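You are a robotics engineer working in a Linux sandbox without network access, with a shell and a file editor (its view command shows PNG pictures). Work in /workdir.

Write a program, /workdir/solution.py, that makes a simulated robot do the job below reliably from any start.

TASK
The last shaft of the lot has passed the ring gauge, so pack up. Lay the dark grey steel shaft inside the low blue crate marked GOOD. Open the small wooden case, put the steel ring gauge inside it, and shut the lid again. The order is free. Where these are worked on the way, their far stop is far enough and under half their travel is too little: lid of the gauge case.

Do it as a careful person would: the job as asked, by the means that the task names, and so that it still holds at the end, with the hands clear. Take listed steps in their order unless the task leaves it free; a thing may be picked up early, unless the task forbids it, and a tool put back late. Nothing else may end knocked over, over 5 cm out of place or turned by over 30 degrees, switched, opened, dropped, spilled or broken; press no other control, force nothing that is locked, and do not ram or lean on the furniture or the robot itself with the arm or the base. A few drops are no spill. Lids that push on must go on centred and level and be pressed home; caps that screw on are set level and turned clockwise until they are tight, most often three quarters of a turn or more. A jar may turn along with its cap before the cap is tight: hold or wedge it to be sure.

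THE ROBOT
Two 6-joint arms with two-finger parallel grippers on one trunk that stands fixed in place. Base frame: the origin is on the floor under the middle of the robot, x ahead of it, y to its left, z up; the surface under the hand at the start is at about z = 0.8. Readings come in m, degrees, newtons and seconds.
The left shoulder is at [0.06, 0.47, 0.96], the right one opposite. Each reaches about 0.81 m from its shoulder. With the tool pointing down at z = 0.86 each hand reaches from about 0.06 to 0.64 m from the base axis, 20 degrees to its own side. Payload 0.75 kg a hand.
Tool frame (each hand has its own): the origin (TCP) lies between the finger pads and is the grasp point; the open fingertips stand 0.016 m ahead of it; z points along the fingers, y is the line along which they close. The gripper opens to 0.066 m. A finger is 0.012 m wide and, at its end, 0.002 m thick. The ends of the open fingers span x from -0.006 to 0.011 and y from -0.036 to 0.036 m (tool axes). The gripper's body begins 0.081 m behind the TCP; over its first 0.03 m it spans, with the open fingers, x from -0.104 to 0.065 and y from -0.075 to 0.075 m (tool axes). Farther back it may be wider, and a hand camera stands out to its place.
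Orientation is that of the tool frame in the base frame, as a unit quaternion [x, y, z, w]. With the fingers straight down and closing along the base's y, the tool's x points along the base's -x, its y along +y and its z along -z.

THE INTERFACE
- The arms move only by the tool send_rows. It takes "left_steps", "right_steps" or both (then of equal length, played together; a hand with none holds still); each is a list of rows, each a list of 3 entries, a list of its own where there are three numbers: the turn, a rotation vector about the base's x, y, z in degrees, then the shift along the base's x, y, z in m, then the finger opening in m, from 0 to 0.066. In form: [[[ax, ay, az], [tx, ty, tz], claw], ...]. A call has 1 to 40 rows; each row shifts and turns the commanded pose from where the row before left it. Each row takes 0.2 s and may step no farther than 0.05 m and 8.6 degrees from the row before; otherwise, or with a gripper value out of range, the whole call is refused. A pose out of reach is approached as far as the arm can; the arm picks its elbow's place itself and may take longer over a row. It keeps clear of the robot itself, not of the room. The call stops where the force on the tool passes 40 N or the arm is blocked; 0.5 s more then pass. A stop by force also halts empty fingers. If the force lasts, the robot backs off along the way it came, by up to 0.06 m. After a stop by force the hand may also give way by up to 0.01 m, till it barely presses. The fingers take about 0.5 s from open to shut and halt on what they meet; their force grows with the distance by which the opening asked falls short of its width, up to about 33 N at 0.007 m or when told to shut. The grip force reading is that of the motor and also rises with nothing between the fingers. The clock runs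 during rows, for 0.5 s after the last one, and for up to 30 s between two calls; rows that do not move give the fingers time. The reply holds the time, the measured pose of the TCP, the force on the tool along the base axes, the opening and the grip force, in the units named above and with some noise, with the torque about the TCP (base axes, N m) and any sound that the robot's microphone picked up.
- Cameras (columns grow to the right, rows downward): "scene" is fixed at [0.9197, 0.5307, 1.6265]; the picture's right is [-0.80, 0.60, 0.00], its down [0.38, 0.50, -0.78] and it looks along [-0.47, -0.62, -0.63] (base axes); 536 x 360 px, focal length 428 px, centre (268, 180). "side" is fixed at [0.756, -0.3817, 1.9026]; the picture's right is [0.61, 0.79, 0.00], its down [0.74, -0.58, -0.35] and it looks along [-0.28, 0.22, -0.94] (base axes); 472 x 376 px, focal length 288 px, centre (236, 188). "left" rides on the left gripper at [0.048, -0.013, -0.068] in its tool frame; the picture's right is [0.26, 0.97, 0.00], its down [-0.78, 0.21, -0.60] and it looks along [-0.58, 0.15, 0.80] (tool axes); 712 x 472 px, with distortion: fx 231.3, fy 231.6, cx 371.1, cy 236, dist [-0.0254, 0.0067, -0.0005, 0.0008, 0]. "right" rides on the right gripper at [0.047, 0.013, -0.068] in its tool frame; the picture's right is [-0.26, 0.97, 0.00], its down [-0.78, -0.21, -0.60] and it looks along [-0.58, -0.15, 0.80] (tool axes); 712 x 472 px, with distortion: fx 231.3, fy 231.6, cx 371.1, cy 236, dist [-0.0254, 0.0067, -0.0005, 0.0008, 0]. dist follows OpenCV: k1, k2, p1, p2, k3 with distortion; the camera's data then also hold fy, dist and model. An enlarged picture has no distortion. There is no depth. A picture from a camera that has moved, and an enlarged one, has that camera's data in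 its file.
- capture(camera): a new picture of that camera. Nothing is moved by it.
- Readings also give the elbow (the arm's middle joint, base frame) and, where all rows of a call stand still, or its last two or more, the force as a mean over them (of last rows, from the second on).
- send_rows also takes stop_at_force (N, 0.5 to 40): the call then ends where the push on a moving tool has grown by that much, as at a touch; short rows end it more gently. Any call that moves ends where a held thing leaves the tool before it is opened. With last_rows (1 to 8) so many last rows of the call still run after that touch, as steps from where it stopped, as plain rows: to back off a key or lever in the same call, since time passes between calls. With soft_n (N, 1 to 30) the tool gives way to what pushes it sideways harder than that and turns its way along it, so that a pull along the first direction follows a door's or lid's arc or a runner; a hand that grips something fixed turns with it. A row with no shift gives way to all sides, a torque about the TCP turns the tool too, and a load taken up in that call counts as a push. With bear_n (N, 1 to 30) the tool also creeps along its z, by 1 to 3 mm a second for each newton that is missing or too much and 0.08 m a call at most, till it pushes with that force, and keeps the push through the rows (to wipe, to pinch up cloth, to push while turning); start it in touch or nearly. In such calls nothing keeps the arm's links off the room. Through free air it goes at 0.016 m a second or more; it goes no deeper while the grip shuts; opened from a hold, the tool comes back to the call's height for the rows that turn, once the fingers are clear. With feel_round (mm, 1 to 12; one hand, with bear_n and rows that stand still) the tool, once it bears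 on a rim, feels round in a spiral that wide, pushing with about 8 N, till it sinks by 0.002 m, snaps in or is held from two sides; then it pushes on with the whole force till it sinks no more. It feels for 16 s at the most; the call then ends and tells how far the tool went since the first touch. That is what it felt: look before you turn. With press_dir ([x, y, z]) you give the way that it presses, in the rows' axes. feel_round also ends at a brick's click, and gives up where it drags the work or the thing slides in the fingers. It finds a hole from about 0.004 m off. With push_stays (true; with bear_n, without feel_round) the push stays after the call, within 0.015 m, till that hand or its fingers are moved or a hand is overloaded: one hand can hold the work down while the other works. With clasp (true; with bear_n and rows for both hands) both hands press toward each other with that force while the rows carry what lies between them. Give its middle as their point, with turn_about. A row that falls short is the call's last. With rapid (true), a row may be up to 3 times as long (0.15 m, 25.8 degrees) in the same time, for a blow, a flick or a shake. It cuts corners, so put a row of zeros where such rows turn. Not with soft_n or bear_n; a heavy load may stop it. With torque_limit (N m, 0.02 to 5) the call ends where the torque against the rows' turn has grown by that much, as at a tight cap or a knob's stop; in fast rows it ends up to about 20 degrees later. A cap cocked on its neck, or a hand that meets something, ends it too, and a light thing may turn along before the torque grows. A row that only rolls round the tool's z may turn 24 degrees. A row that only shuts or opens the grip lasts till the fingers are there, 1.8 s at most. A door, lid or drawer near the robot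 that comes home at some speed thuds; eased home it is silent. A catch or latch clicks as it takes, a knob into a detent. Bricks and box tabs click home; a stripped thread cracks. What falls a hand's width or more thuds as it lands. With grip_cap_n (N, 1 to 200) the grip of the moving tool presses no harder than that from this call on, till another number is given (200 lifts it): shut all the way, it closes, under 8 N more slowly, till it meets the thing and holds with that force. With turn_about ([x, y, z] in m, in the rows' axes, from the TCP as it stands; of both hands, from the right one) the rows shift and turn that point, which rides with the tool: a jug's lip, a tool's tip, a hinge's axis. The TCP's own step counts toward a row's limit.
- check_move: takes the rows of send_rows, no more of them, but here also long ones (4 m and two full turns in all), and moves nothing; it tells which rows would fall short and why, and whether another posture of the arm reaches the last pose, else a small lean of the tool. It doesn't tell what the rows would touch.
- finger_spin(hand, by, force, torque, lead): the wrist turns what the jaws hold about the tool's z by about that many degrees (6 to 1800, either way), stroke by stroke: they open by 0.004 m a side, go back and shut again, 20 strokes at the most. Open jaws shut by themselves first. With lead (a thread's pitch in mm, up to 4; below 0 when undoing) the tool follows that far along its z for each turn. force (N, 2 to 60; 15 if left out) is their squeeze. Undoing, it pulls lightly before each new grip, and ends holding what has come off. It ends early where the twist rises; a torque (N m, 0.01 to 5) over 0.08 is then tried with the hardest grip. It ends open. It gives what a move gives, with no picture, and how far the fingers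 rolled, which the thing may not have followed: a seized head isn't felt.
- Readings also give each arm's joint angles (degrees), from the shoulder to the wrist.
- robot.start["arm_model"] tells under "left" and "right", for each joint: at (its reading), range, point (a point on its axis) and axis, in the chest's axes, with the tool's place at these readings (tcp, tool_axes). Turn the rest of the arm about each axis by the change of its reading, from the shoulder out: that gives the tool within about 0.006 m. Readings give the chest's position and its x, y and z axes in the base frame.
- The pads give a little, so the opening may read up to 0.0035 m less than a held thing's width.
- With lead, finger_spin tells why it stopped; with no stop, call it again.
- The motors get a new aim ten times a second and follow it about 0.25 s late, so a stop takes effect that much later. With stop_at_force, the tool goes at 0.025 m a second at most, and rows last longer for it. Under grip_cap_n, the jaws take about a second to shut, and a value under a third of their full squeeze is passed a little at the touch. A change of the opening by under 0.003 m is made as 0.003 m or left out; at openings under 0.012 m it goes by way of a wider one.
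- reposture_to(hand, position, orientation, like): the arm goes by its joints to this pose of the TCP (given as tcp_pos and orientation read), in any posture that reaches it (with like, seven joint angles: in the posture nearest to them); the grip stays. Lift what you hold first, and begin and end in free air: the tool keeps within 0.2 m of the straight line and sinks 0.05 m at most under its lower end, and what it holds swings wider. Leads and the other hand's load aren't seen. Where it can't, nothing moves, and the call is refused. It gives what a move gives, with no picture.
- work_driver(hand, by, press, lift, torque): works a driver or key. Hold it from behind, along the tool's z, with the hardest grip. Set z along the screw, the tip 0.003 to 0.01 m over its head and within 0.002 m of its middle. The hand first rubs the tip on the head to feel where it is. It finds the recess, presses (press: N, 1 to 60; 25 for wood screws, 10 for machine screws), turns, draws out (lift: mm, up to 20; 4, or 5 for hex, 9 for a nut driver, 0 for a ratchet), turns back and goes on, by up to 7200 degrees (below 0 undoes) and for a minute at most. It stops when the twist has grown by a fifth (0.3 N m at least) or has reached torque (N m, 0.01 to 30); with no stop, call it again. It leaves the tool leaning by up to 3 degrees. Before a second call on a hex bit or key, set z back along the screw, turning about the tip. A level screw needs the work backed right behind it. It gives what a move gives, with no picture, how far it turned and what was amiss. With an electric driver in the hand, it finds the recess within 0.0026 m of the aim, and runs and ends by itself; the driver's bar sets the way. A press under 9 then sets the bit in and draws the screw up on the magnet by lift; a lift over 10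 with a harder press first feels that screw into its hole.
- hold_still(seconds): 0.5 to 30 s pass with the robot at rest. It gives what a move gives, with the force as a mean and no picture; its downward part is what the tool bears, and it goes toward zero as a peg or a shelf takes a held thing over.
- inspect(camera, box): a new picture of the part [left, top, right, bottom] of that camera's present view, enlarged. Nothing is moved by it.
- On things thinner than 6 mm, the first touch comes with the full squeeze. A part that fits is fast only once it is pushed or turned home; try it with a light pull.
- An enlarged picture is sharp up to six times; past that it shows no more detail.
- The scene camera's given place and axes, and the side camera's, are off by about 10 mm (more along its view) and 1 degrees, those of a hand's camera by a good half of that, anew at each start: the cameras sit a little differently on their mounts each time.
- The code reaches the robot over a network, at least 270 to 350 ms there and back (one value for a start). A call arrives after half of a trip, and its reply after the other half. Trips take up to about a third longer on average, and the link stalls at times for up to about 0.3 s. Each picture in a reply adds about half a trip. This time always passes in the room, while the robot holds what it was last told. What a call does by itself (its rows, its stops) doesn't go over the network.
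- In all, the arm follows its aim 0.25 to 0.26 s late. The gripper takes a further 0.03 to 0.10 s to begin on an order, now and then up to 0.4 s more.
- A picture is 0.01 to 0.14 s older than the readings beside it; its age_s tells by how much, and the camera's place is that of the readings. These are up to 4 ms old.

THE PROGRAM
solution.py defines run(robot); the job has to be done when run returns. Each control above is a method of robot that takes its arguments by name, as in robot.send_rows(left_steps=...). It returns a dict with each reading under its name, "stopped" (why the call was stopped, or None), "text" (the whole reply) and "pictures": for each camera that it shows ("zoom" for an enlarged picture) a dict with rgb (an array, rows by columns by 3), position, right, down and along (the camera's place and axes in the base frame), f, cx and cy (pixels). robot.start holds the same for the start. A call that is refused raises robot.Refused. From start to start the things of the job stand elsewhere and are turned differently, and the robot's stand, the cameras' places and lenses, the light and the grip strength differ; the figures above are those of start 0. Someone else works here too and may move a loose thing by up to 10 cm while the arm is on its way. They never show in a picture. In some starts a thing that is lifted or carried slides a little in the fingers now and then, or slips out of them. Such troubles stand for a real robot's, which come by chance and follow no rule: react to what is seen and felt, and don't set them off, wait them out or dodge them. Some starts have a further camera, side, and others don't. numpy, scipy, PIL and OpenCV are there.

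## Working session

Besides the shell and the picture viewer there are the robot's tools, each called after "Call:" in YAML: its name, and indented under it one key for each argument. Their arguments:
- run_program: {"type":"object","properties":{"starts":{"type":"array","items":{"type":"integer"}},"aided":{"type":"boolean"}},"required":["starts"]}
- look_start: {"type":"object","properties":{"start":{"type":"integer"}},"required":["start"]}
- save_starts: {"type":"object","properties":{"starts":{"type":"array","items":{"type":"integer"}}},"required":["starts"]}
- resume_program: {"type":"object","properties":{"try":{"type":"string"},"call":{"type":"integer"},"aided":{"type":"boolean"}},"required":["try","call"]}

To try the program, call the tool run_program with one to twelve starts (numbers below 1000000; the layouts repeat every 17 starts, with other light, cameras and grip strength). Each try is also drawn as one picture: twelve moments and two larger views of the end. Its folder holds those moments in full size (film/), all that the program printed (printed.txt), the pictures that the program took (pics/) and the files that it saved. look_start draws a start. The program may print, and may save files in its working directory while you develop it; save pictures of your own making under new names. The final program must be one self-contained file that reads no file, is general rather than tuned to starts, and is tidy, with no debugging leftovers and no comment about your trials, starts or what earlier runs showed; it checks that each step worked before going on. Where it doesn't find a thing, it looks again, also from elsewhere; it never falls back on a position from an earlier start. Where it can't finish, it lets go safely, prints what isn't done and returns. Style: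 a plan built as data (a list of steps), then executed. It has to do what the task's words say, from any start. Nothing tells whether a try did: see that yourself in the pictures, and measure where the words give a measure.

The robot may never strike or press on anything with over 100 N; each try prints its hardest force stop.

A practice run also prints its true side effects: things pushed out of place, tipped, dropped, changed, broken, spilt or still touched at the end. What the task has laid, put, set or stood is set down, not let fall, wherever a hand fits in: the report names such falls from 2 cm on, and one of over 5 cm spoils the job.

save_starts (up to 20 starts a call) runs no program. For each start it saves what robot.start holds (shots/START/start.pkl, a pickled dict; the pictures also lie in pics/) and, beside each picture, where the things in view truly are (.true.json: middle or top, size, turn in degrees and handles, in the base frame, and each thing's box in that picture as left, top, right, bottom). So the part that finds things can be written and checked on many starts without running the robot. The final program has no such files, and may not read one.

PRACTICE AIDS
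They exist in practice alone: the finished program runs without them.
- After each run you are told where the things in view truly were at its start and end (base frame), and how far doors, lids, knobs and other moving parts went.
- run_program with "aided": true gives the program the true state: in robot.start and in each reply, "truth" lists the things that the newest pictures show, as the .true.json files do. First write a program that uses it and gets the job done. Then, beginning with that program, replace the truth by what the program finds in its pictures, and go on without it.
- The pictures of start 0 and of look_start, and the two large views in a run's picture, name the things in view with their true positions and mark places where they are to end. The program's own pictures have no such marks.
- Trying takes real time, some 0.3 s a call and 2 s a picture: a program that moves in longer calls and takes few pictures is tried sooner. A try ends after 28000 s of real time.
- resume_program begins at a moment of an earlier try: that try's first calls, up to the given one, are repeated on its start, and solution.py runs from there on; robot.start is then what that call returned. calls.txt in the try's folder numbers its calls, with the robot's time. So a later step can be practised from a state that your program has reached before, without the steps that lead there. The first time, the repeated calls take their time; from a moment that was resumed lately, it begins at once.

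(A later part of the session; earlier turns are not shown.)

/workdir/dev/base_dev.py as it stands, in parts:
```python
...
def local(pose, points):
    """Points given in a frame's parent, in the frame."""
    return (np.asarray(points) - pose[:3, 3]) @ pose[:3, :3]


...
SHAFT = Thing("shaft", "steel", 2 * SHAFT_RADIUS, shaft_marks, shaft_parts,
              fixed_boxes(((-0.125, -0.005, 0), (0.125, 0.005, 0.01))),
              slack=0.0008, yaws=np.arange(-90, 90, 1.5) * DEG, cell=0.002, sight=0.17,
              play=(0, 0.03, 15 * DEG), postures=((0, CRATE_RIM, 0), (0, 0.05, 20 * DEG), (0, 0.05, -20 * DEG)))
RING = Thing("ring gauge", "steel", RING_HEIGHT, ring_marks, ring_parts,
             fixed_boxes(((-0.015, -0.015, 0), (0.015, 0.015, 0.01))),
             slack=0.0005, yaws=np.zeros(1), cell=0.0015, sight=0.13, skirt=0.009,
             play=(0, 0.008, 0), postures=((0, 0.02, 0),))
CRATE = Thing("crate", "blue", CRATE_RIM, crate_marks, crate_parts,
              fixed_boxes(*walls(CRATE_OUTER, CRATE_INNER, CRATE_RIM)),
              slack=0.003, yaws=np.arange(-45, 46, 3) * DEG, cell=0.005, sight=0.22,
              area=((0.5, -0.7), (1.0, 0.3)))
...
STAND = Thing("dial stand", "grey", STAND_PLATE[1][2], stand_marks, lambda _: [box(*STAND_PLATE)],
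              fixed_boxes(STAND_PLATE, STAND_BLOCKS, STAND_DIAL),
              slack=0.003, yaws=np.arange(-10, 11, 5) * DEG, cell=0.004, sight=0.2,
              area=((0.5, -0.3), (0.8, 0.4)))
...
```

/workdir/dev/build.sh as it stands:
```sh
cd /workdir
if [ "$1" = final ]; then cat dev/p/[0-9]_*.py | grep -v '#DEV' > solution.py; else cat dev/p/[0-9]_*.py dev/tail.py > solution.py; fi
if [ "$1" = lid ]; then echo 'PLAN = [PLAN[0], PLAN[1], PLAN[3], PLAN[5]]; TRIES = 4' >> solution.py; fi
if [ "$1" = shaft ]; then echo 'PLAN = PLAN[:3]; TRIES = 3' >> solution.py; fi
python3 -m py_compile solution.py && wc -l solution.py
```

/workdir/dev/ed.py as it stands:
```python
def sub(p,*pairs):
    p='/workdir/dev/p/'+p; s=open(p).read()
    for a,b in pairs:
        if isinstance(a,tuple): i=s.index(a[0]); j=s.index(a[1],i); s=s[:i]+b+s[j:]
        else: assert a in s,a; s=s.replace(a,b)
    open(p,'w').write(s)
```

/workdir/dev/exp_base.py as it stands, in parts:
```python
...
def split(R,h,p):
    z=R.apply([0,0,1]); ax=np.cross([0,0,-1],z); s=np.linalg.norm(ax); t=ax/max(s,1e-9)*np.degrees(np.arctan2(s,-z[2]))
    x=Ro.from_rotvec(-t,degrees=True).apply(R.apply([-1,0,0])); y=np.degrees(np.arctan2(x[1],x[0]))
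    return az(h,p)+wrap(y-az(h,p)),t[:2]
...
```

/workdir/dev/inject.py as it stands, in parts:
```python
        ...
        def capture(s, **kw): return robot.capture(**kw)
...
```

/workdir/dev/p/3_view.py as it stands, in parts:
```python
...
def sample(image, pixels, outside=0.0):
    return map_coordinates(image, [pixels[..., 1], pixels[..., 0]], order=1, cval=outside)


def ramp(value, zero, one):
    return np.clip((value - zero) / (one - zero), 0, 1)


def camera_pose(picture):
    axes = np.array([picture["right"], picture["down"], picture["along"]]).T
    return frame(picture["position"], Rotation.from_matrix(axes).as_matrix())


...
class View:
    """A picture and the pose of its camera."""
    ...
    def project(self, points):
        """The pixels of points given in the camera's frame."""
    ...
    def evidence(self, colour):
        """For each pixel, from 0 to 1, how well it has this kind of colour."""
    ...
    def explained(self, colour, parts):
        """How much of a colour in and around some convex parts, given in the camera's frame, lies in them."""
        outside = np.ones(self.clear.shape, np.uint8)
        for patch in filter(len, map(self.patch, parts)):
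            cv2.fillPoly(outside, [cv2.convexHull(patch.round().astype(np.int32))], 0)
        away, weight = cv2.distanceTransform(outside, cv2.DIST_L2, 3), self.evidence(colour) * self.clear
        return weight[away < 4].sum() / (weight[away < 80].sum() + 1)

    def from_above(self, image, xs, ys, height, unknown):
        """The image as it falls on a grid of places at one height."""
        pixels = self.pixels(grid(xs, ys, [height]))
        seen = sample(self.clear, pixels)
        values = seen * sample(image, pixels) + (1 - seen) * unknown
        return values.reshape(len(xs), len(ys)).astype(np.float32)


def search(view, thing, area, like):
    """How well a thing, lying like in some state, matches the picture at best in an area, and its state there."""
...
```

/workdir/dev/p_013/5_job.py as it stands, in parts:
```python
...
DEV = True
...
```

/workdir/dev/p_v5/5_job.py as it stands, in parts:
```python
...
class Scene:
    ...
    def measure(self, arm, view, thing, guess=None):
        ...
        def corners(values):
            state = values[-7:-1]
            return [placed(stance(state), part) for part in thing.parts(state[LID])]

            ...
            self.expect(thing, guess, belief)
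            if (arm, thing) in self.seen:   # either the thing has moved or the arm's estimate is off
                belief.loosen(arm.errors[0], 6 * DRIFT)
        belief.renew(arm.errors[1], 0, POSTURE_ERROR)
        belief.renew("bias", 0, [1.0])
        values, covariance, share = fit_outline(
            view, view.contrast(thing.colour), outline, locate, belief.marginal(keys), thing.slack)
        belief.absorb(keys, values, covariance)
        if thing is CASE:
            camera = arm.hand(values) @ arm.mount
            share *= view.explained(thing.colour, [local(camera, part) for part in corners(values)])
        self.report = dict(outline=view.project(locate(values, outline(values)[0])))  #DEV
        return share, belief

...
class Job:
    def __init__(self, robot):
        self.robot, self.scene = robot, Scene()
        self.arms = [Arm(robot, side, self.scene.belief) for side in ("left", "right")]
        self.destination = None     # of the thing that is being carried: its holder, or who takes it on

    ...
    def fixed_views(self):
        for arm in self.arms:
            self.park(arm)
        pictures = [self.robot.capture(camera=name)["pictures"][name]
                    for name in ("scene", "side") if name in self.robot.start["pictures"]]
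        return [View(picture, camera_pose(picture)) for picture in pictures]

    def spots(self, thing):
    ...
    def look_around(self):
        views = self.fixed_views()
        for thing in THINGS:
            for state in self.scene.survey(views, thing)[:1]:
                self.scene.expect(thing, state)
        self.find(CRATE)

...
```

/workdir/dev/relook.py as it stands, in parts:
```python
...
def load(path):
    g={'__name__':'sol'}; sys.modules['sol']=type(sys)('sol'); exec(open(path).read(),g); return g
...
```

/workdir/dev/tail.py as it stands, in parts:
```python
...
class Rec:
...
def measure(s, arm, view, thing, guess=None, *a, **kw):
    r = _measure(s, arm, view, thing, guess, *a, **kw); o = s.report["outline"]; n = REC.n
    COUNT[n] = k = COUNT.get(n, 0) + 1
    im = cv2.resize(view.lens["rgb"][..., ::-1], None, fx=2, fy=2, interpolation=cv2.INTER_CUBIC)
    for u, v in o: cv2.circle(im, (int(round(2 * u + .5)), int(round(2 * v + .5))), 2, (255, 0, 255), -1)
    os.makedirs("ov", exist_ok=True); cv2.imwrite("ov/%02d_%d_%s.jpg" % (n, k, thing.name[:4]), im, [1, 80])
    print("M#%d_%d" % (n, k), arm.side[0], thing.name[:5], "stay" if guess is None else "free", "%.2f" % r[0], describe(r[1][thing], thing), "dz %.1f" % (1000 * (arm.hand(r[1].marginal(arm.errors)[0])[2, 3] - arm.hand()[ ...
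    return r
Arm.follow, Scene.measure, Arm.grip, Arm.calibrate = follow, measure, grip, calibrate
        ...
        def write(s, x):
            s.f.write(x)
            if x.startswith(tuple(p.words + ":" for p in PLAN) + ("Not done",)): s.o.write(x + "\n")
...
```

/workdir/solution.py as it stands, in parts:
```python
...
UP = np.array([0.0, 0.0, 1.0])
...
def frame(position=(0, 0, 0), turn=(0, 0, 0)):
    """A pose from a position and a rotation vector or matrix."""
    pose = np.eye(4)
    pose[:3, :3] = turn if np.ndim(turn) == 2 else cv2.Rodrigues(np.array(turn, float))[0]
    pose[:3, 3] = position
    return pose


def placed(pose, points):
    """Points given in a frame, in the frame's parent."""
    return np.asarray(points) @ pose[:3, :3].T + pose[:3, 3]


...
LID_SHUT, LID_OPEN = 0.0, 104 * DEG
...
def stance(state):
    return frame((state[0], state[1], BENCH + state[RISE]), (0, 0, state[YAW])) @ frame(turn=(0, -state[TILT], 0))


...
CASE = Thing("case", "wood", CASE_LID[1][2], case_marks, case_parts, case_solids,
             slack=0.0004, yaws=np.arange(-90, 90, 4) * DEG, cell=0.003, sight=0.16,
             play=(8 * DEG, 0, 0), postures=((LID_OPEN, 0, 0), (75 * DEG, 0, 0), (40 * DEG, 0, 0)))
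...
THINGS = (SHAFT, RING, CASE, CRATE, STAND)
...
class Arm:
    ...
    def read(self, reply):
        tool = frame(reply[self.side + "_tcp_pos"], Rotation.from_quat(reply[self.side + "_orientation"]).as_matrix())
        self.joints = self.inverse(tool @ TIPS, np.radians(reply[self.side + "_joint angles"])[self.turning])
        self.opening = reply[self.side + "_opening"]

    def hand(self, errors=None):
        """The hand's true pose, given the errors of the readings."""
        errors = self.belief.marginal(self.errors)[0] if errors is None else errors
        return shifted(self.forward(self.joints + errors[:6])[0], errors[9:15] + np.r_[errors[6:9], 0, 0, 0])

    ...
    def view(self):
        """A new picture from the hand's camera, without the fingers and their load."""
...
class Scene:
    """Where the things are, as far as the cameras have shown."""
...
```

```bash
cd /workdir && grep -v "^  t[0-9]\|grip " runs/036_start356/out.txt | cut -c1-140 | head -120; grep -n "out of reach" -B12 runs/036_start356/out.txt | grep -A14 "STEP open" | cut -c1-160
```

```text
STEP set up the cameras
  mount left [np.float64(1.0)]
  mount right [np.float64(1.0)]
STEP look over the bench
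  search shaft 0.47 [496. 242.] -53 0
  search ring gauge 0.91 [408. -62.] 0 0
  search case 0.82 [465. 201.] 38 0
  search crate 0.98 [ 740. -375.] -3 0
  search dial stand 0.79 [620. -12.] 5 0
M#4_1 r crate free 0.99 at [ 740.2 -344.1] yaw -3.7 off [ 10.2 -24.1] -3.7 dz -1.7
  search crate 0.62 [ 740. -325.] 3 0
M#4_2 r crate free 0.99 at [ 736.4 -322.2] yaw -1.5 off [ 6.4 -2.2] -1.5 dz -1.9
STEP lay the shaft in the crate
M#5_1 l shaft free 0.59 at [494.3 245.1] yaw -51.4 off [206.3 290.1] 77.6 dz 22.8
  search shaft 0.37 [470. 278.] -51 0
M#5_2 l shaft free 0.55 at [478.9 265.8] yaw -50.8 off [190.9 310.8] 78.2 dz 12.3
  search shaft 0.47 [496. 242.] -53 0
M#7_1 l shaft free 0.55 at [494.6 244.9] yaw -51.9 off [206.6 289.9] 77.1 dz 23.4
  search shaft 0.36 [486. 258.] -51 0
M#7_2 l shaft free 0.59 at [487.6 255. ] yaw -51.4 off [199.6 300. ] 77.6 dz 18.4
M#8_1 r shaft free 0.00 at [496. 242.] yaw -52.5 off [208. 287.] 76.5 dz 0.0
  search shaft 0.33 [ 210. -560.] -92 0
M#8_2 r shaft free 0.80 at [ 209.5 -551.4] yaw -93.6 off [ -78.5 -506.4] 35.4 dz -4.9
route 3.9 right 10 crate
grasp 0.3 [ 0.  0. 10.]
M#9_1 r shaft stay 0.49 at [ 206.7 -554.6] yaw -92.7 off [ -81.3 -509.6] 36.3 dz -2.2
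M#9_2 r shaft free 0.48 at [ 209.4 -581. ] yaw -93.1 off [ -78.6 -536. ] 35.9 dz -0.9
  search shaft 0.36 [ 199. -687.] -92 0
M#9_3 r shaft free 0.48 at [ 202.7 -662. ] yaw -93.4 off [ -85.3 -617. ] 35.6 dz -2.9
lay the shaft in the crate: the shaft is not where it was
M#10_1 r shaft free 0.64 at [ 205.4 -542.2] yaw -93.5 off [ -82.6 -497.2] 35.5 dz -5.9
  search shaft 0.63 [ 199. -661.] -94 0
M#10_2 r shaft free 0.47 at [ 204.  -681.7] yaw -93.6 off [ -84.  -636.7] 35.4 dz -0.6
  search shaft 0.47 [478. 266.] -53 0
M#12_1 l shaft free 0.00 at [ 209.5 -551.4] yaw -93.6 off [ -78.5 -506.4] 35.4 dz 0.0
  search shaft 0.39 [476. 272.] -52 0
M#12_2 l shaft free 0.54 at [483.8 261. ] yaw -51.0 off [195.8 306. ] 78.0 dz 13.6
M#13_1 r shaft free 0.75 at [ 208.8 -548.7] yaw -93.7 off [ -79.2 -503.7] 35.3 dz -2.0
  search shaft 0.40 [ 206. -536.] -94 0
M#13_2 r shaft free 0.75 at [ 209.  -547.6] yaw -93.7 off [ -79.  -502.6] 35.3 dz -1.8
route 3.9 right 10 crate
M#14_1 r crate free 1.00 at [ 734.1 -342.5] yaw -3.7 off [  4.1 -22.5] -3.7 dz 2.5
  search crate 0.69 [ 737. -343.] -4 0
M#14_2 r crate free 1.00 at [ 734.1 -342.5] yaw -3.7 off [  4.1 -22.5] -3.7 dz 2.5
grasp 0.3 [ 0.  0. 10.]
M#15_1 r shaft stay 0.49 at [ 206.3 -550.8] yaw -93.1 off [ -81.7 -505.8] 35.9 dz -2.0
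M#15_2 r shaft free 0.48 at [ 206.9 -579.7] yaw -93.3 off [ -81.1 -534.7] 35.7 dz -1.2
  search shaft 0.34 [ 196. -687.] -92 0
M#15_3 r shaft free 0.47 at [ 199.6 -664.2] yaw -93.5 off [ -88.4 -619.2] 35.5 dz -3.4
lay the shaft in the crate: the shaft is not where it was
M#16_1 r shaft free 0.56 at [ 205.7 -543.7] yaw -93.6 off [ -82.3 -498.7] 35.4 dz -4.0
  search shaft 0.58 [ 200. -617.] -94 0
M#16_2 r shaft free 0.47 at [ 200.7 -624. ] yaw -93.7 off [ -87.3 -579. ] 35.3 dz -6.1
  search shaft 0.47 [506. 230.] -52 0
M#18_1 l shaft free 0.00 at [ 207.9 -548.5] yaw -93.7 off [ -80.1 -503.5] 35.3 dz 0.0
  search shaft 0.36 [534. 198.] -52 0
M#18_2 l shaft free 0.68 at [540.  189.6] yaw -51.1 off [252.  234.6] 77.9 dz 16.5
lay the shaft in the crate: the shaft is out of reach
M#19_1 l shaft free 0.57 at [548.4 193.8] yaw -51.3 off [260.4 238.8] 77.7 dz 20.8
  search shaft 0.33 [502. 246.] -51 0
M#19_2 l shaft free 0.69 at [508.2 246.4] yaw -51.2 off [220.2 291.4] 77.8 dz 20.8
lay the shaft in the crate: the shaft is out of reach
M#20_1 l shaft free 0.52 at [519.3 258.1] yaw -49.5 off [231.3 303.1] 79.5 dz 16.4
  search shaft 0.34 [536. 230.] -50 0
M#20_2 l shaft free 0.53 at [550.7 226.8] yaw -49.2 off [262.7 271.8] 79.8 dz 18.5
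  search shaft 0.47 [478. 266.] -53 0
M#22_1 l shaft free 0.53 at [506.8 238.2] yaw -51.7 off [218.8 283.2] 77.3 dz 9.2
  search shaft 0.50 [528. 210.] -53 0
M#22_2 l shaft free 0.64 at [526.9 210. ] yaw -52.0 off [238.9 255. ] 77.0 dz 10.4
M#23_1 r shaft free 0.00 at [508.2 246.4] yaw -51.2 off [220.2 291.4] 77.8 dz -0.1
  search shaft 0.41 [ 202. -552.] -93 0
M#23_2 r shaft free 0.65 at [ 205.7 -559.3] yaw -93.9 off [ -82.3 -514.3] 35.1 dz -2.0
route 3.8 right 10 crate
M#24_1 r crate free 1.00 at [ 732.3 -341.2] yaw -3.7 off [  2.3 -21.2] -3.7 dz 1.8
  search crate 0.71 [ 739. -342.] -4 0
M#24_2 r crate free 1.00 at [ 732.5 -341.3] yaw -3.7 off [  2.5 -21.3] -3.7 dz 1.8
grasp 0.3 [ 0.  0. 10.]
M#25_1 r shaft stay 0.49 at [ 204.3 -562.3] yaw -92.9 off [ -83.7 -517.3] 36.1 dz -1.8
M#25_2 r shaft free 0.49 at [ 204.9 -590.1] yaw -93.4 off [ -83.1 -545.1] 35.6 dz -1.2
  search shaft 0.33 [ 197. -698.] -91 0
M#25_3 r shaft free 0.48 at [ 197.6 -677.8] yaw -93.5 off [ -90.4 -632.8] 35.5 dz -3.6
lay the shaft in the crate: the shaft is not where it was
M#26_1 r shaft free 0.61 at [ 205.2 -552.7] yaw -93.7 off [ -82.8 -507.7] 35.3 dz -4.0
  search shaft 0.66 [ 197. -664.] -94 0
M#26_2 r shaft free 0.48 at [ 200.7 -679.3] yaw -93.7 off [ -87.3 -634.3] 35.3 dz -1.7
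  search shaft 0.47 [506. 230.] -52 0
M#28_1 l shaft free 0.00 at [ 205.  -559.9] yaw -93.8 off [ -83.  -514.9] 35.2 dz -0.1
  search shaft 0.47 [518. 220.] -52 0
M#28_2 l shaft free 0.65 at [507.9 229.3] yaw -52.2 off [219.9 274.3] 76.8 dz 4.6
lay the shaft in the crate: the shaft is out of reach
M#29_1 l shaft free 0.63 at [505.  231.6] yaw -52.4 off [217.  276.6] 76.6 dz -0.1
  search shaft 0.50 [548. 181.] -52 0
M#29_2 l shaft free 0.77 at [548.4 176.2] yaw -52.4 off [260.4 221.2] 76.6 dz -0.5
lay the shaft in the crate: the shaft is out of reach
M#30_1 l shaft free 0.39 at [539.  177.8] yaw -54.0 off [251.  222.8] 75.0 dz -14.3
  search shaft 0.48 [504. 228.] -54 0
M#30_2 l shaft free 0.28 at [493.2 237.3] yaw -54.2 off [205.2 282.3] 74.8 dz -11.7
  search shaft 0.47 [496. 242.] -52 0
M#32_1 l shaft free 0.74 at [552.4 174. ] yaw -51.9 off [264.4 219. ] 77.1 dz 1.6
  search shaft 0.50 [554. 176.] -52 0
M#32_2 l shaft free 0.65 at [553.3 174.9] yaw -52.0 off [265.3 219.9] 77.0 dz 4.8
lay the shaft in the crate: the shaft is out of reach
M#33_1 l shaft free 0.60 at [553.4 194.8] yaw -51.2 off [265.4 239.8] 77.8 dz 7.7
  search shaft 0.35 [506.  56.] -142 0
M#33_2 l shaft free 0.96 at [515.   49.7] yaw -141.9 off [227.   94.7] -12.9 dz 10.8
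STEP open the case
M#34_1 l case free 0.27 at [467.8 202.6] yaw 38.6 lid 0.0 off [  5.8 -18.4] 179.6 truelid -0.0 dz -25.3
  search case 0.48 [540. 153.] -44 0
M#34_2 l case free 0.23 at [552.5 141.4] yaw -52.1 lid 0.0 off [ 90.5 -79.6] 88.9 truelid -0.0 dz 16.0
  search case 0.78 [468. 204.] 40 0
M#36_1 l case free 0.13 at [444.5 189.4] yaw 41.1 lid -0.0 off [-17.5 -31.6] -177.9 truelid -0.0 dz 1.1
  search case 0.47 [471. 228.] -36 0
M#36_2 l case free 0.32 at [447.2 218.3] yaw -50.0 lid 0.0 off [-14.8  -2.7] 91.0 truelid -0.0 dz -35.4
M#37_1 r case free 0.00 at [465. 201.] yaw 38.0 lid 0.0 off [  3. -20.] 179.0 truelid -0.0 dz -0.1
  search case 0.08 [ 424. -557.] 88 0
M#38_1 r case free 0.82 at [489.1 214.6] yaw 35.7 lid -0.0 off [27.1 -6.4] 176.7 truelid -0.0 dz 1.7
  search case 0.06 [ 145. -288.] 32 0
M#38_2 r case free 0.82 at [496.3 215.6] yaw 215.2 lid -0.0 off [34.3 -5.4] -3.8 truelid -0.0 dz 2.1
swing 2.0 left [ -0. 104.] [  0.   0. -13.]
M#39_1 l case free 0.15 at [513.9 179.4] yaw 42.5 lid 0.0 off [ 51.9 -41.6] -176.5 truelid -0.0 dz -3.9
```

```bash
cd /workdir && python3 - <<'E'
exec(open('/workdir/dev/ed.py').read())
sub('3_view.py',('''    def from_above(self,''','''    def standing_out(self, thing, pose):
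        """How much more a thing shows its colour than any side round it does; its pose is in the camera's frame."""
        evidence, (inside, beside) = self.evidence(thing.colour), thing.marks(LID_SHUT)

        def mean_at(points):
            pixels = self.project(placed(pose, points))
            seen = sample(self.clear, pixels)
            return seen @ sample(evidence, pixels) / (seen.sum() + 1e-6)

        return mean_at(inside) - max(min(mean_at(group), mean_at(group + thing.height * UP)) for group in beside)

    def from_above(self,'''))
sub('5_job.py',('''        if thing is CASE:
            camera = arm.hand(values) @ arm.mount
''','''        camera = arm.hand(values) @ arm.mount
        self.report["so"] = view.standing_out(thing, np.linalg.inv(camera) @ stance(values[-7:-1]))  #DEV
        if thing is CASE:
'''))
s=open('/workdir/dev/tail.py').read()
s=s.replace('''arm.hand()[2, 3])))
    return r''','''arm.hand()[2, 3])), "so %.2f" % s.report.get("so", 0))
    return r''')
open('/workdir/dev/tail.py','w').write(s)
E
sed -n 84,98p dev/p/5_job.py; bash dev/build.sh; cp solution.py dev/so_dev.py; mkdir -p dev/so
export OMP_NUM_THREADS=1 OPENBLAS_NUM_THREADS=1
ls -d runs/036_* runs/035_* runs/029_* runs/028_* runs/030_* runs/031_* runs/032_* runs/018_* runs/020_* runs/019_* | xargs -P2 -I{} sh -c 'SOL=/workdir/dev/so_dev.py TAG=w python3 dev/relook.py -v {} > dev/so/$(basename {}).txt 2>&1; rm -rf /tmp/rl/w$(basename {})'; echo done
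```

```text
            view, view.contrast(thing.colour), outline, locate, belief.marginal(keys), thing.slack)
        belief.absorb(keys, values, covariance)
        camera = arm.hand(values) @ arm.mount
        self.report["so"] = view.standing_out(thing, np.linalg.inv(camera) @ stance(values[-7:-1]))  #DEV
        if thing is CASE:
            share *= view.explained(thing.colour, [local(camera, part) for part in corners(values)])
        self.report = dict(outline=view.project(locate(values, outline(values)[0])))  #DEV
        return share, belief

    def likely_states(self, thing, spot, in_doubt):
        """The states in which a thing may lie at a spot."""
        postures = [(LID_SHUT, self.floor(thing, spot), 0)]
        if thing in self.unsettled:
            postures = [self[thing][LID:]] + ([*postures, *thing.postures] if in_doubt else [])
        return [np.r_[spot[:2], self[thing][YAW], posture] for posture in postures]
1498 solution.py
Still running in the background as job /tmp/bash_jobs.1000/2838c520361a (pid 10526).
```

```bash
cd /workdir && kill -- -$(cat /tmp/bash_jobs.1000/2838c520361a/pid); ls dev/so | wc -l; tail -3 dev/so/036_start356.txt; python3 - <<'E'
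exec(open('/workdir/dev/ed.py').read())
l='''        self.report["so"] = view.standing_out(thing, np.linalg.inv(camera) @ stance(values[-7:-1]))  #DEV
'''
sub('5_job.py',(l,''),('''        return share, belief
''',l+'''        return share, belief
'''))
E
bash dev/build.sh; cp solution.py dev/so_dev.py; export OMP_NUM_THREADS=1 OPENBLAS_NUM_THREADS=1; time SOL=/workdir/dev/so_dev.py TAG=w python3 dev/relook.py -v runs/036_start356 > dev/so/036_start356.txt; grep "M#.*shaft" dev/so/036_start356.txt | awk '$5>0.6' | cut -c1-150
```

```text
62
1498 solution.py
M#8_2 r shaft free 0.80 at [ 209.5 -551.4] yaw -93.6 off [ -78.5 -506.4] 35.4 dz -4.9 so 0.00
M#13_1 r shaft free 0.75 at [ 209.9 -549.2] yaw -93.7 off [ -78.1 -504.2] 35.3 dz -0.9 so 0.00
M#13_2 r shaft free 0.75 at [ 210. -548.4] yaw -93.7 off [ -78. -503.4] 35.3 dz -0.8 so 0.00
M#18_2 l shaft free 0.68 at [540. 189.6] yaw -51.1 off [252. 234.6] 77.9 dz 16.5 so 0.11
M#19_2 l shaft free 0.69 at [508.2 246.4] yaw -51.2 off [220.2 291.4] 77.8 dz 20.8 so 0.46
M#22_2 l shaft free 0.64 at [526.9 210. ] yaw -52.0 off [238.9 255. ] 77.0 dz 10.4 so 0.59
M#23_2 r shaft free 0.74 at [ 212.7 -478.6] yaw -93.6 off [ -75.3 -433.6] 35.4 dz -1.0 so 0.00
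M#26_1 r shaft free 0.61 at [ 213.6 -463.4] yaw -93.8 off [ -74.4 -418.4] 35.2 dz -1.4 so 0.00
M#28_2 l shaft free 0.68 at [512.2 224. ] yaw -52.2 off [224.2 269. ] 76.8 dz 6.8 so 0.01
M#29_1 l shaft free 0.65 at [509.1 226.5] yaw -52.5 off [221.1 271.5] 76.5 dz -0.3 so -0.02
M#29_2 l shaft free 0.79 at [549.4 175.3] yaw -52.4 off [261.4 220.3] 76.6 dz -0.8 so 0.04
M#32_1 l shaft free 0.76 at [553.8 173.3] yaw -52.0 off [265.8 218.3] 77.0 dz 2.8 so 0.07
M#33_2 l shaft free 0.70 at [535.1 222.4] yaw -50.9 off [247.1 267.4] 78.1 dz 9.3 so 0.48
real	3m3.954s
user	3m3.610s
sys	0m0.532s
```

```bash
cd /workdir && export OMP_NUM_THREADS=1 OPENBLAS_NUM_THREADS=1
ls -d runs/036_* runs/035_* runs/029_* runs/028_* runs/030_* runs/031_* runs/032_* runs/018_* runs/020_* runs/019_* | grep -v 036_start356 | xargs -P2 -I{} sh -c 'SOL=/workdir/dev/so_dev.py TAG=w python3 dev/relook.py -v {} > dev/so/$(basename {}).txt 2>&1; rm -rf /tmp/rl/w$(basename {})'; echo done
```

```text
Still running in the background as job /tmp/bash_jobs.1000/3b9556111e05 (pid 10963).
```

```bash
cd /workdir && cat > dev/so.py <<'E'
import glob,re,numpy as np
from collections import defaultdict
np.set_printoptions(precision=2,suppress=True)
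st=defaultdict(list)
for f in sorted(glob.glob('dev/so/*.txt')):
    if '036_start356' in f: continue
    for l in open(f):
        m=re.match(r'M#\S+ \w (shaft|ring|dial|crate) (stay|free) (\S+) .* so (\S+)',l)
        if m and float(m[3])>0.6:
            st[m[1]].append((float(m[3]),float(m[4])))
            if m[1] in('shaft','ring') and (float(m[4])<0.55 or float(m[3])<0.85): print(f[7:-4],l.strip()[:150])
for k,v in st.items():
    v=np.array(v); print(k,len(v),np.percentile(v[:,0],[0,1,5,50]),np.percentile(v[:,1],[0,1,5,25,50]))
E
python3 dev/so.py | tail -70
```

```text
028_start209 M#50_4 l ring free 0.64 at [389.6 51.8] yaw -69.8 off [ 4.6 -4.2] dz 0.4 so 0.07
028_start209 M#51_1 l ring free 0.62 at [427.8 11.8] yaw -69.8 off [ 42.8 -44.2] dz 0.1 so 0.11
028_start209 M#51_2 l ring free 0.61 at [388.5 54.3] yaw -69.8 off [ 3.5 -1.7] dz 0.1 so 0.27
028_start209 M#51_3 l ring free 0.61 at [388.4 54.4] yaw -69.8 off [ 3.4 -1.6] dz 0.1 so 0.27
028_start209 M#52_4 l ring free 0.96 at [ 456.8 -575.5] yaw -69.8 z 848.6 tilt 0.0 off [ 71.8 -631.5] truez 822 dz -3.2 so -0.00
028_start209 M#53_1 l ring free 0.75 at [ 444.2 -621.6] yaw -69.8 z 860.3 tilt 0.0 off [ 59.2 -677.6] truez 822 dz -0.9 so -0.15
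028_start209 M#54_1 l ring free 0.62 at [ 462.6 -644.5] yaw -69.8 z 871.2 tilt 0.0 off [ 77.6 -700.5] truez 822 dz -1.0 so -0.30
028_start209 M#54_3 l ring free 0.81 at [395.4 70.2] yaw -69.8 off [10.4 14.2] dz 1.5 so 0.42
028_start209 M#54_4 l ring free 0.77 at [393.2 69.5] yaw -69.8 z 811.9 tilt 0.0 off [ 8.2 13.5] truez 822 dz 1.2 so 0.41
028_start209 M#55_1 l ring stay 0.62 at [392.5 68. ] yaw -69.8 off [ 7.5 12. ] dz -0.1 so 0.40
028_start209 M#55_2 l ring free 0.69 at [388.2 68.1] yaw -69.8 off [ 3.2 12.1] dz -2.4 so 0.39
028_start209 M#56_1 l ring stay 0.96 at [384.5 67.7] yaw -69.8 off [-0.5 11.7] dz -6.2 so 0.40
028_start209 M#57_1 l ring free 0.66 at [379.8 58. ] yaw -69.8 off [-5.2 2. ] dz 4.2 so 0.29
028_start209 M#57_2 l ring free 0.64 at [562.6 -52.7] yaw -69.8 z 811.6 tilt 0.0 off [ 177.6 -108.7] truez 822 dz 0.8 so 0.39
028_start209 M#57_3 l ring free 0.64 at [562.6 -52.7] yaw -69.8 z 811.6 tilt -0.0 off [ 177.6 -108.7] truez 822 dz 0.8 so 0.39
028_start209 M#57_4 l ring free 0.72 at [553.2 -45.5] yaw -69.8 z 822.1 tilt -0.0 off [ 168.2 -101.5] truez 822 dz 1.7 so 0.35
028_start209 M#60_1 l ring free 0.64 at [578.8 -50.3] yaw -69.8 z 821.8 tilt 0.0 off [ 193.8 -106.3] truez 822 dz -0.4 so -0.01
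028_start209 M#63_2 r ring free 0.75 at [450.4 127.9] yaw -69.8 z 826.8 tilt 0.0 off [65.4 71.9] truez 822 dz 0.2 so 0.24
028_start209 M#64_3 r ring free 0.83 at [354.4 239.9] yaw -69.8 z 830.9 tilt 0.0 off [-30.6 183.9] truez 822 dz -1.0 so 0.05
028_start209 M#66_2 l ring free 0.84 at [615.7 -55.2] yaw -69.8 z 824.5 tilt 0.0 off [ 230.7 -111.2] truez 822 dz 0.9 so 0.11
028_start209 M#66_3 l ring free 0.92 at [648.3 -85.9] yaw -69.8 off [ 263.3 -141.9] dz 1.7 so 0.16
028_start209 M#66_4 l ring free 0.88 at [621.4 -60.3] yaw -69.8 z 819.5 tilt 0.0 off [ 236.4 -116.3] truez 822 dz 0.7 so 0.10
028_start209 M#67_1 l ring stay 0.79 at [639. -87.7] yaw -69.8 off [ 254. -143.7] dz -0.7 so 0.30
028_start209 M#67_2 l ring free 0.83 at [ 650. -111.5] yaw -69.8 off [ 265. -167.5] dz 5.6 so 0.33
028_start209 M#67_3 l ring free 0.83 at [ 647.6 -114.7] yaw -69.8 off [ 262.6 -170.7] dz 5.7 so 0.33
028_start209 M#68_2 l ring free 0.75 at [656.5 -72.7] yaw -69.8 off [ 271.5 -128.7] dz -6.3 so 0.23
028_start209 M#68_3 l ring free 0.72 at [670. -61.] yaw -69.8 off [ 285. -117.] dz -5.6 so 0.29
028_start209 M#70_1 r ring free 0.64 at [670.4 -61.8] yaw -69.8 off [ 285.4 -117.8] dz -9.2 so -0.00
028_start209 M#70_2 r ring free 0.69 at [ 696.6 -129.6] yaw -69.8 off [ 311.6 -185.6] dz -0.3 so 0.10
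028_start209 M#70_3 r ring free 0.69 at [ 696.6 -129.6] yaw -69.8 off [ 311.6 -185.6] dz -0.3 so 0.10
028_start209 M#71_1 r ring stay 0.84 at [ 693.6 -133. ] yaw -69.8 off [ 308.6 -189. ] dz -1.2 so 0.06
028_start209 M#71_2 r ring free 0.72 at [ 679.6 -136.9] yaw -69.8 off [ 294.6 -192.9] dz 3.6 so 0.12
028_start209 M#71_3 r ring free 0.80 at [ 811.7 -255. ] yaw -69.8 off [ 426.7 -311. ] dz -9.8 so -0.00
028_start209 M#74_1 l ring free 0.88 at [685.1 -86.4] yaw -69.8 off [ 300.1 -142.4] dz -0.5 so 0.20
028_start209 M#75_1 l ring free 0.83 at [682.8 -84.9] yaw -69.8 off [ 297.8 -140.9] dz -0.6 so 0.17
028_start209 M#78_1 r ring free 1.00 at [677.6 -83.5] yaw -69.8 off [ 292.6 -139.5] dz 1.7 so 0.00
028_start209 M#80_1 r ring free 0.72 at [695.5 -80.2] yaw -69.8 off [ 310.5 -136.2] dz -8.6 so 0.04
028_start209 M#81_2 r ring free 0.88 at [660. -90.2] yaw -69.8 off [ 275. -146.2] dz -6.2 so 0.07
028_start209 M#81_3 r ring free 0.62 at [ 637.7 -183.8] yaw -69.8 off [ 252.7 -239.8] dz -17.1 so 0.35
028_start210 M#8_2 r shaft free 0.61 at [ 422.4 -351.8] yaw -73.2 off [-7.6 43.2] -1.2 dz 0.2 so 0.71
028_start210 M#8_3 r shaft free 0.61 at [ 422.4 -351.8] yaw -73.2 off [-7.6 43.2] -1.2 dz 0.2 so 0.71
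028_start211 M#9_1 r shaft stay 0.63 at [ 456.1 -196.5] yaw -0.7 off [47.1 8.5] 2.3 dz 0.0 so 1.00
028_start211 M#12_1 r shaft stay 0.78 at [ 453.4 -191.7] yaw 2.6 off [44.4 13.3] 5.6 dz 0.9 so 0.96
028_start211 M#12_3 r shaft free 0.73 at [ 338.4 -194.5] yaw -1.0 off [-70.6 10.5] 2.0 dz -2.8 so 0.73
028_start211 M#13_1 r shaft stay 0.83 at [ 452.6 -200.8] yaw -1.0 off [43.6 4.2] 2.0 dz -10.8 so 0.99
028_start211 M#13_3 r shaft free 0.70 at [ 338.5 -199.3] yaw -3.4 off [-70.5 5.7] -0.4 dz -3.9 so 0.56
028_start211 M#14_3 r shaft free 0.78 at [ 343.6 -196.1] yaw 4.2 off [-65.4 8.9] 7.2 dz -7.1 so 0.75
028_start211 M#15_1 r shaft stay 0.84 at [ 429.6 -202.1] yaw 2.7 off [20.6 2.9] 5.7 dz -7.9 so 0.95
028_start211 M#15_3 r shaft free 0.72 at [ 338.2 -204.3] yaw 0.8 off [-70.8 0.7] 3.8 dz -9.3 so 0.65
028_start212 M#5_1 r shaft free 0.83 at [ 281.5 -248.7] yaw 73.5 off [ -3.5 -32.7] -3.5 dz 0.2 so 0.88
028_start212 M#18_1 r shaft stay 1.00 at [ 332.4 -266.4] yaw 69.3 off [ 4.4 -8.4] -2.7 dz -0.2 so 0.49
028_start212 M#19_1 r shaft stay 1.00 at [ 332.5 -266.3] yaw 69.3 off [ 4.5 -8.3] -2.7 dz -0.2 so 0.37
029_start206 M#10_2 r shaft free 0.79 at [ 689.6 -317.3] yaw -39.8 off [-23.4 21.7] 0.2 dz -0.9 so 0.84
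029_start206 M#10_3 r shaft free 0.79 at [ 689.6 -317.3] yaw -39.8 off [-23.4 21.7] 0.2 dz -0.9 so 0.84
029_start206 M#10_4 r shaft free 0.76 at [ 653.7 -303.5] yaw -38.7 z 855.3 tilt -1.8 off [-59.3 35.5] 1.3 truez 819 dz 0.4 so 0.76
029_start206 M#10_5 r shaft free 0.71 at [ 696.4 -343.3] yaw -47.4 z 864.9 tilt 19.9 off [-16.6 -4.3] -7.4 truez 819 dz -0.1 so 0.55
029_start209 M#10_4 r shaft free 0.72 at [ 763.8 -312.9] yaw -84.6 z 892.1 tilt -2.5 off [124.8 2.1] -33.6 truez 819 dz -0.7 so 0.69
029_start213 M#12_4 r shaft free 0.80 at [ 598.7 -331.2] yaw -63.5 z 873.3 tilt -6.4 off [-15.3 -27.2] 3.5 truez 819 dz 0.0 so 0.76
029_start213 M#20_1 r ring stay 1.00 at [409. -80.] yaw 0.0 off [-3. -0.] dz -1.3 so 0.49
029_start214 M#9_6 r shaft free 0.77 at [ 393.6 -259.2] yaw 42.5 z 826.0 tilt -14.2 off [-39.4 -26.2] -5.5 truez 805 dz 0.3 so 0.82
030_start341 M#8_1 r shaft stay 0.99 at [399.1 -80.5] yaw -56.3 off [-0.9 -3.5] 0.7 dz -0.3 so 0.53
031_start353 M#6_1 r shaft free 0.83 at [ 372.1 -129.6] yaw 0.5 off [28.1 -2.6] -0.5 dz 0.5 so 0.84
032_start368 M#8_1 r shaft stay 0.97 at [ 338. -111.4] yaw 50.3 off [-6. 2.6] 0.3 dz -0.4 so 0.48
032_start369 M#6_1 r shaft free 0.84 at [ 376.6 -130.5] yaw -18.4 off [-23.4 18.5] 3.6 dz 0.4 so 0.83
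036_start81 M#11_1 r shaft stay 0.80 at [ 792. -207.] yaw 40.9 off [24. 13.] -0.1 dz -0.0 so 0.85
036_start81 M#11_2 r shaft free 0.80 at [ 789.5 -209. ] yaw 40.9 off [21.5 11. ] -0.1 dz -1.8 so 0.82
crate 276 [0.67 0.78 0.88 1.  ] [-0.05  0.24  0.74  0.85  0.87]
shaft 561 [0.61 0.66 0.76 0.99] [0.37 0.51 0.67 0.89 0.97]
ring 601 [0.61 0.61 0.69 1.  ] [-0.3  -0.12  0.11  0.9   1.  ]
dial 69 [0.72 0.74 0.79 0.88] [0.2  0.28 0.52 0.58 0.67]
```

```bash
cd /workdir && cat > dev/so2.py <<'E'
import glob,re,numpy as np
from collections import defaultdict
np.set_printoptions(precision=2,suppress=True)
st=defaultdict(list)
for f in sorted(glob.glob('dev/so/*.txt')):
    for l in open(f):
        m=re.match(r'M#\S+ \w (shaft|ring) (stay|free) (\S+) .* so (\S+)',l)
        if m and float(m[3])>0.64:
            o=re.search(r'off \[([^\]]*)\]',l); off=np.linalg.norm(np.array(o[1].split(),float)) if o else 0
            true=off<45 and not ('028_start209' in f and m[1]=='ring')
            st[m[1],m[2],true].append((float(m[3]),float(m[4])))
            if (true and float(m[4])<0.62) or (not true and float(m[4])>0.43 and off>100): print(true,f[7:-4],l.strip()[:150])
for k,v in sorted(st.items()):
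    v=np.array(v); print(k,len(v),np.percentile(v[:,0],[0,1,5,50,100]),np.percentile(v[:,1],[0,1,5,25,50,100]))
E
python3 dev/so2.py | tail -70
```

```text
False 028_start206 M#12_6 r shaft free 0.92 at [ 853.6 -238.1] yaw 30.1 z 858.4 tilt -21.3 off [127.6 91.9] 70.1 truez 819 dz 0.2 so 0.49
True 028_start206 M#21_4 r shaft free 0.75 at [ 698. -334.4] yaw -44.2 z 876.1 tilt 14.9 off [-27. -0.4] -4.2 truez 819 dz 0.1 so 0.57
True 028_start206 M#21_5 r shaft free 0.77 at [ 706.4 -336.1] yaw -46.9 z 862.6 tilt 21.5 off [-18.6 -2.1] -6.9 truez 819 dz 0.1 so 0.59
False 028_start206 M#21_6 r shaft free 0.93 at [ 863.5 -359.3] yaw -40.6 z 856.7 tilt -18.2 off [138.5 -25.3] -0.6 truez 819 dz 0.1 so 0.95
True 028_start206 M#31_5 r shaft free 0.71 at [ 680.7 -361.9] yaw -52.5 z 874.1 tilt 27.1 off [-23.3 0.1] -8.5 truez 819 dz -0.3 so 0.49
True 028_start207 M#27_1 r shaft stay 0.71 at [ 488. -380.4] yaw -66.2 off [-0. 1.6] 0.8 dz -0.5 so 0.59
True 028_start207 M#27_2 r shaft free 0.75 at [ 491. -387.9] yaw -65.9 off [ 3. -5.9] 1.1 dz 2.1 so 0.58
True 028_start207 M#28_1 r shaft stay 0.65 at [ 487.9 -380.4] yaw -66.2 off [-0.1 1.6] 0.8 dz -0.2 so 0.57
True 028_start207 M#29_1 r shaft stay 0.82 at [ 487.2 -379.6] yaw -66.0 off [-0.8 2.4] 1.0 dz -2.6 so 0.59
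False 028_start209 M#9_6 r shaft free 0.90 at [ 658.9 -440.4] yaw -34.8 z 855.5 tilt -10.0 off [104.9 -60.4] 6.2 truez 880 dz 0.2 so 0.81
False 028_start209 M#20_3 r shaft free 0.74 at [ 775.6 -306.6] yaw 88.1 off [111.6 50.4] 40.1 dz -0.8 so 0.71
True 028_start212 M#16_1 r shaft stay 0.99 at [ 332.3 -266.8] yaw 69.5 off [ 4.3 -8.8] -2.5 dz -0.0 so 0.58
True 028_start212 M#18_1 r shaft stay 1.00 at [ 332.4 -266.4] yaw 69.3 off [ 4.4 -8.4] -2.7 dz -0.2 so 0.49
True 028_start212 M#19_1 r shaft stay 1.00 at [ 332.5 -266.3] yaw 69.3 off [ 4.5 -8.3] -2.7 dz -0.2 so 0.37
True 029_start206 M#10_5 r shaft free 0.71 at [ 696.4 -343.3] yaw -47.4 z 864.9 tilt 19.9 off [-16.6 -4.3] -7.4 truez 819 dz -0.1 so 0.55
False 029_start206 M#10_6 r shaft free 0.95 at [ 852.6 -362.9] yaw -38.0 z 857.9 tilt -18.9 off [139.6 -23.9] 2.0 truez 819 dz 0.0 so 0.98
False 029_start209 M#10_4 r shaft free 0.72 at [ 763.8 -312.9] yaw -84.6 z 892.1 tilt -2.5 off [124.8 2.1] -33.6 truez 819 dz -0.7 so 0.69
True 029_start213 M#20_1 r ring stay 1.00 at [409. -80.] yaw 0.0 off [-3. -0.] dz -1.3 so 0.49
False 029_start216 M#9_6 r shaft free 0.97 at [ 618.1 -220.6] yaw 24.6 z 835.8 tilt -12.1 off [102.1 43.4] -0.4 truez 852 dz 0.2 so 1.00
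True 030_start341 M#8_1 r shaft stay 0.99 at [399.1 -80.5] yaw -56.3 off [-0.9 -3.5] 0.7 dz -0.3 so 0.53
True 032_start368 M#8_1 r shaft stay 0.97 at [ 338. -111.4] yaw 50.3 off [-6. 2.6] 0.3 dz -0.4 so 0.48
False 036_start356 M#19_2 l shaft free 0.69 at [508.2 246.4] yaw -51.2 off [220.2 291.4] 77.8 dz 20.8 so 0.46
False 036_start356 M#33_2 l shaft free 0.70 at [535.1 222.4] yaw -50.9 off [247.1 267.4] 78.1 dz 9.3 so 0.48
('ring', 'free', False) 35 [0.65 0.65 0.66 0.8  1.  ] [-0.2  -0.2  -0.16  0.04  0.17  0.93]
('ring', 'free', True) 277 [1. 1. 1. 1. 1.] [0.74 0.84 0.89 0.98 1.   1.  ]
('ring', 'stay', False) 7 [0.7  0.71 0.73 0.96 1.  ] [0.01 0.01 0.03 0.18 0.4  0.83]
('ring', 'stay', True) 265 [0.93 0.98 1.   1.   1.  ] [0.49 0.75 0.75 0.9  1.   1.  ]
('shaft', 'free', np.False_) 52 [0.65 0.66 0.68 0.9  0.99] [-0.02 -0.01  0.    0.55  0.81  1.  ]
('shaft', 'free', True) 238 [0.7  0.71 0.77 0.97 1.  ] [0.49 0.57 0.67 0.89 0.96 1.  ]
('shaft', 'stay', np.False_) 3 [0.65 0.65 0.65 0.66 0.78] [0.5  0.51 0.55 0.73 0.96 0.99]
('shaft', 'stay', True) 275 [0.65 0.72 0.86 1.   1.  ] [0.37 0.52 0.7  0.91 0.98 1.  ]
```

```bash
cd /workdir && python3 - <<'E'
exec(open('/workdir/dev/ed.py').read())
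sub('5_job.py',('''            share *= view.explained(thing.colour, [local(camera, part) for part in corners(values)])
''','''            share *= view.explained(thing.colour, [local(camera, part) for part in corners(values)])
        elif thing in (SHAFT, RING) and guess is not None:  # the edges of other things can look like theirs
            share *= ramp(view.standing_out(thing, np.linalg.inv(camera) @ stance(values[-7:-1])), 0.2, 0.6)
'''))
E
cat > dev/t_search3.py <<'E'
import sys,pickle,json,glob,time
exec(''.join(open(f).read() for f in sorted(glob.glob('/workdir/dev/p/[123]_*.py'))))
def truth(s):
    T={}
    for f in glob.glob(f'/workdir/shots/{s%17}/pics/*.true.json'):
        for t in json.load(open(f))['things']: T.setdefault(t['name'],{}).update(t)
    da=T['dial arm']['centre']
    return {SHAFT:T['dark steel shaft']['centre'][:2],RING:T['10 mm GO ring gauge']['centre'][:2],CASE:T['wooden gauge case']['centre'][:2],CRATE:T['crate for good shafts']['top'][:2],STAND:[da[0]+.022,da[1]+.004]}
R={int(r.split('start')[1]):r for r in sorted(glob.glob('/workdir/runs/03[0-3]_*')+glob.glob('/workdir/runs/01[89]*')+glob.glob('/workdir/runs/02[0179]*'))}
for s,r in list(R.items())[int(sys.argv[1])::2]:
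    T=truth(s); V=[]
    for f in sorted(glob.glob(r+'/pics/*_scene.png'))[:2]:
        pic=json.load(open(f[:-3]+'json')); pic['rgb']=cv2.imread(f)[...,::-1]; V.append(View(pic,camera_pose(pic)))
    for th in(SHAFT,RING,CASE,STAND,CRATE):
        o=[]
        for v in V:
            sc,st=search(v,th,th.area,np.zeros(6)); o+=[sc,np.linalg.norm(st[:2]-T[th])*1000]
        if max(o[1],o[3])>70 or min(o[0],o[2])<0.4: print(s,th.name,'start %.2f %.0f parked %.2f %.0f'%tuple(o),flush=True)
print(len(R))
E
export OMP_NUM_THREADS=1; python3 dev/t_search3.py 0 & python3 dev/t_search3.py 1; wait
```

```text
81 crate start 0.35 19 parked 0.35 19
999331 case start 0.95 6 parked 0.34 6
348 case start 0.36 19 parked 0.37 19
356 shaft start 0.91 25 parked 0.47 354
360 crate start 0.55 185 parked 0.55 185
370 ring gauge start 0.65 192 parked 0.65 151
65
65
```

```bash
cd /workdir && python3 - <<'E'
exec(open('/workdir/dev/ed.py').read())
sub('5_job.py',('''        pictures = [self.robot.capture(camera=name)["pictures"][name]
                    for name in ("scene", "side") if name in self.robot.start["pictures"]]
        return [View(picture, camera_pose(picture)) for picture in pictures]
''','''        pictures = [self.robot.capture(camera=name)["pictures"][name] for name in self.first_views]
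        return [View(picture, camera_pose(picture)) for picture in pictures]
'''),('''        self.destination = None ''','''        self.first_views = {name: View(picture, camera_pose(picture))   # of the fixed cameras that there are
                            for name, picture in robot.start["pictures"].items() if name in ("scene", "side")}
        self.destination = None '''),
('''        views = self.fixed_views()
        for thing in THINGS:''','''        views = [*self.fixed_views(), *self.first_views.values()]   # the arms hide other places in each
        for thing in THINGS:'''),
('''        self.report["so"] = view.standing_out(thing, np.linalg.inv(camera) @ stance(values[-7:-1]))  #DEV
''','''        self.report["so"] = view.standing_out(thing, np.linalg.inv(camera) @ stance(values[-7:-1]))  #DEV
'''))
E
bash dev/build.sh && cat >> solution.py <<'E'
_run2 = run
def run(robot):
    robot.start["pictures"].pop("side", None)
    robot.start["pictures"].pop("scene", None)
    _run2(robot)
E
sed -n '/def measure/,/def likely/p' dev/p/5_job.py
```

```text
1501 solution.py
    def measure(self, arm, view, thing, guess=None):
        """Fit a thing's outline in a hand's view: where it is believed to be, or else near a guess.

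        Returns the share of the outline that fits, and the belief that follows from the fit."""
        def corners(values):
            state = values[-7:-1]
            return [placed(stance(state), part) for part in thing.parts(state[LID])]

        def outline(values):
            weights = silhouette(corners(values), (arm.hand(values) @ arm.mount)[:3, 3])
            return weights[:, weights[0] @ np.vstack(thing.parts(0))[:, 2] > thing.skirt]

        def locate(values, weights):
            return local(arm.hand(values) @ arm.mount, weights @ np.vstack(corners(values)))

        belief, keys = self.belief.copy(), (*arm.errors, thing, "bias")
        belief.loosen(arm.errors[0], DRIFT)
        if guess is not None:
            self.expect(thing, guess, belief)
            if (arm, thing) in self.seen:   # either the thing has moved or the arm's estimate is off
                belief.loosen(arm.errors[0], 6 * DRIFT)
        belief.renew(arm.errors[1], 0, POSTURE_ERROR)
        belief.renew("bias", 0, [1.0])
        values, covariance, share = fit_outline(
            view, view.contrast(thing.colour), outline, locate, belief.marginal(keys), thing.slack)
        belief.absorb(keys, values, covariance)
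        camera = arm.hand(values) @ arm.mount
        if thing is CASE:
            share *= view.explained(thing.colour, [local(camera, part) for part in corners(values)])
        elif thing in (SHAFT, RING) and guess is not None:  # the edges of other things can look like theirs
            share *= ramp(view.standing_out(thing, np.linalg.inv(camera) @ stance(values[-7:-1])), 0.2, 0.6)
        self.report = dict(outline=view.project(locate(values, outline(values)[0])))  #DEV
        self.report["so"] = view.standing_out(thing, np.linalg.inv(camera) @ stance(values[-7:-1]))  #DEV
        return share, belief

    def likely_states(self, thing, spot, in_doubt):
```

```bash
cd /workdir && bash dev/build.sh && cat >> solution.py <<'E'
_survey = Scene.survey
Scene.survey = lambda s, views, thing: _survey(s, views, thing) if thing in (CRATE, STAND) else []
E
```

```text
1501 solution.py
```

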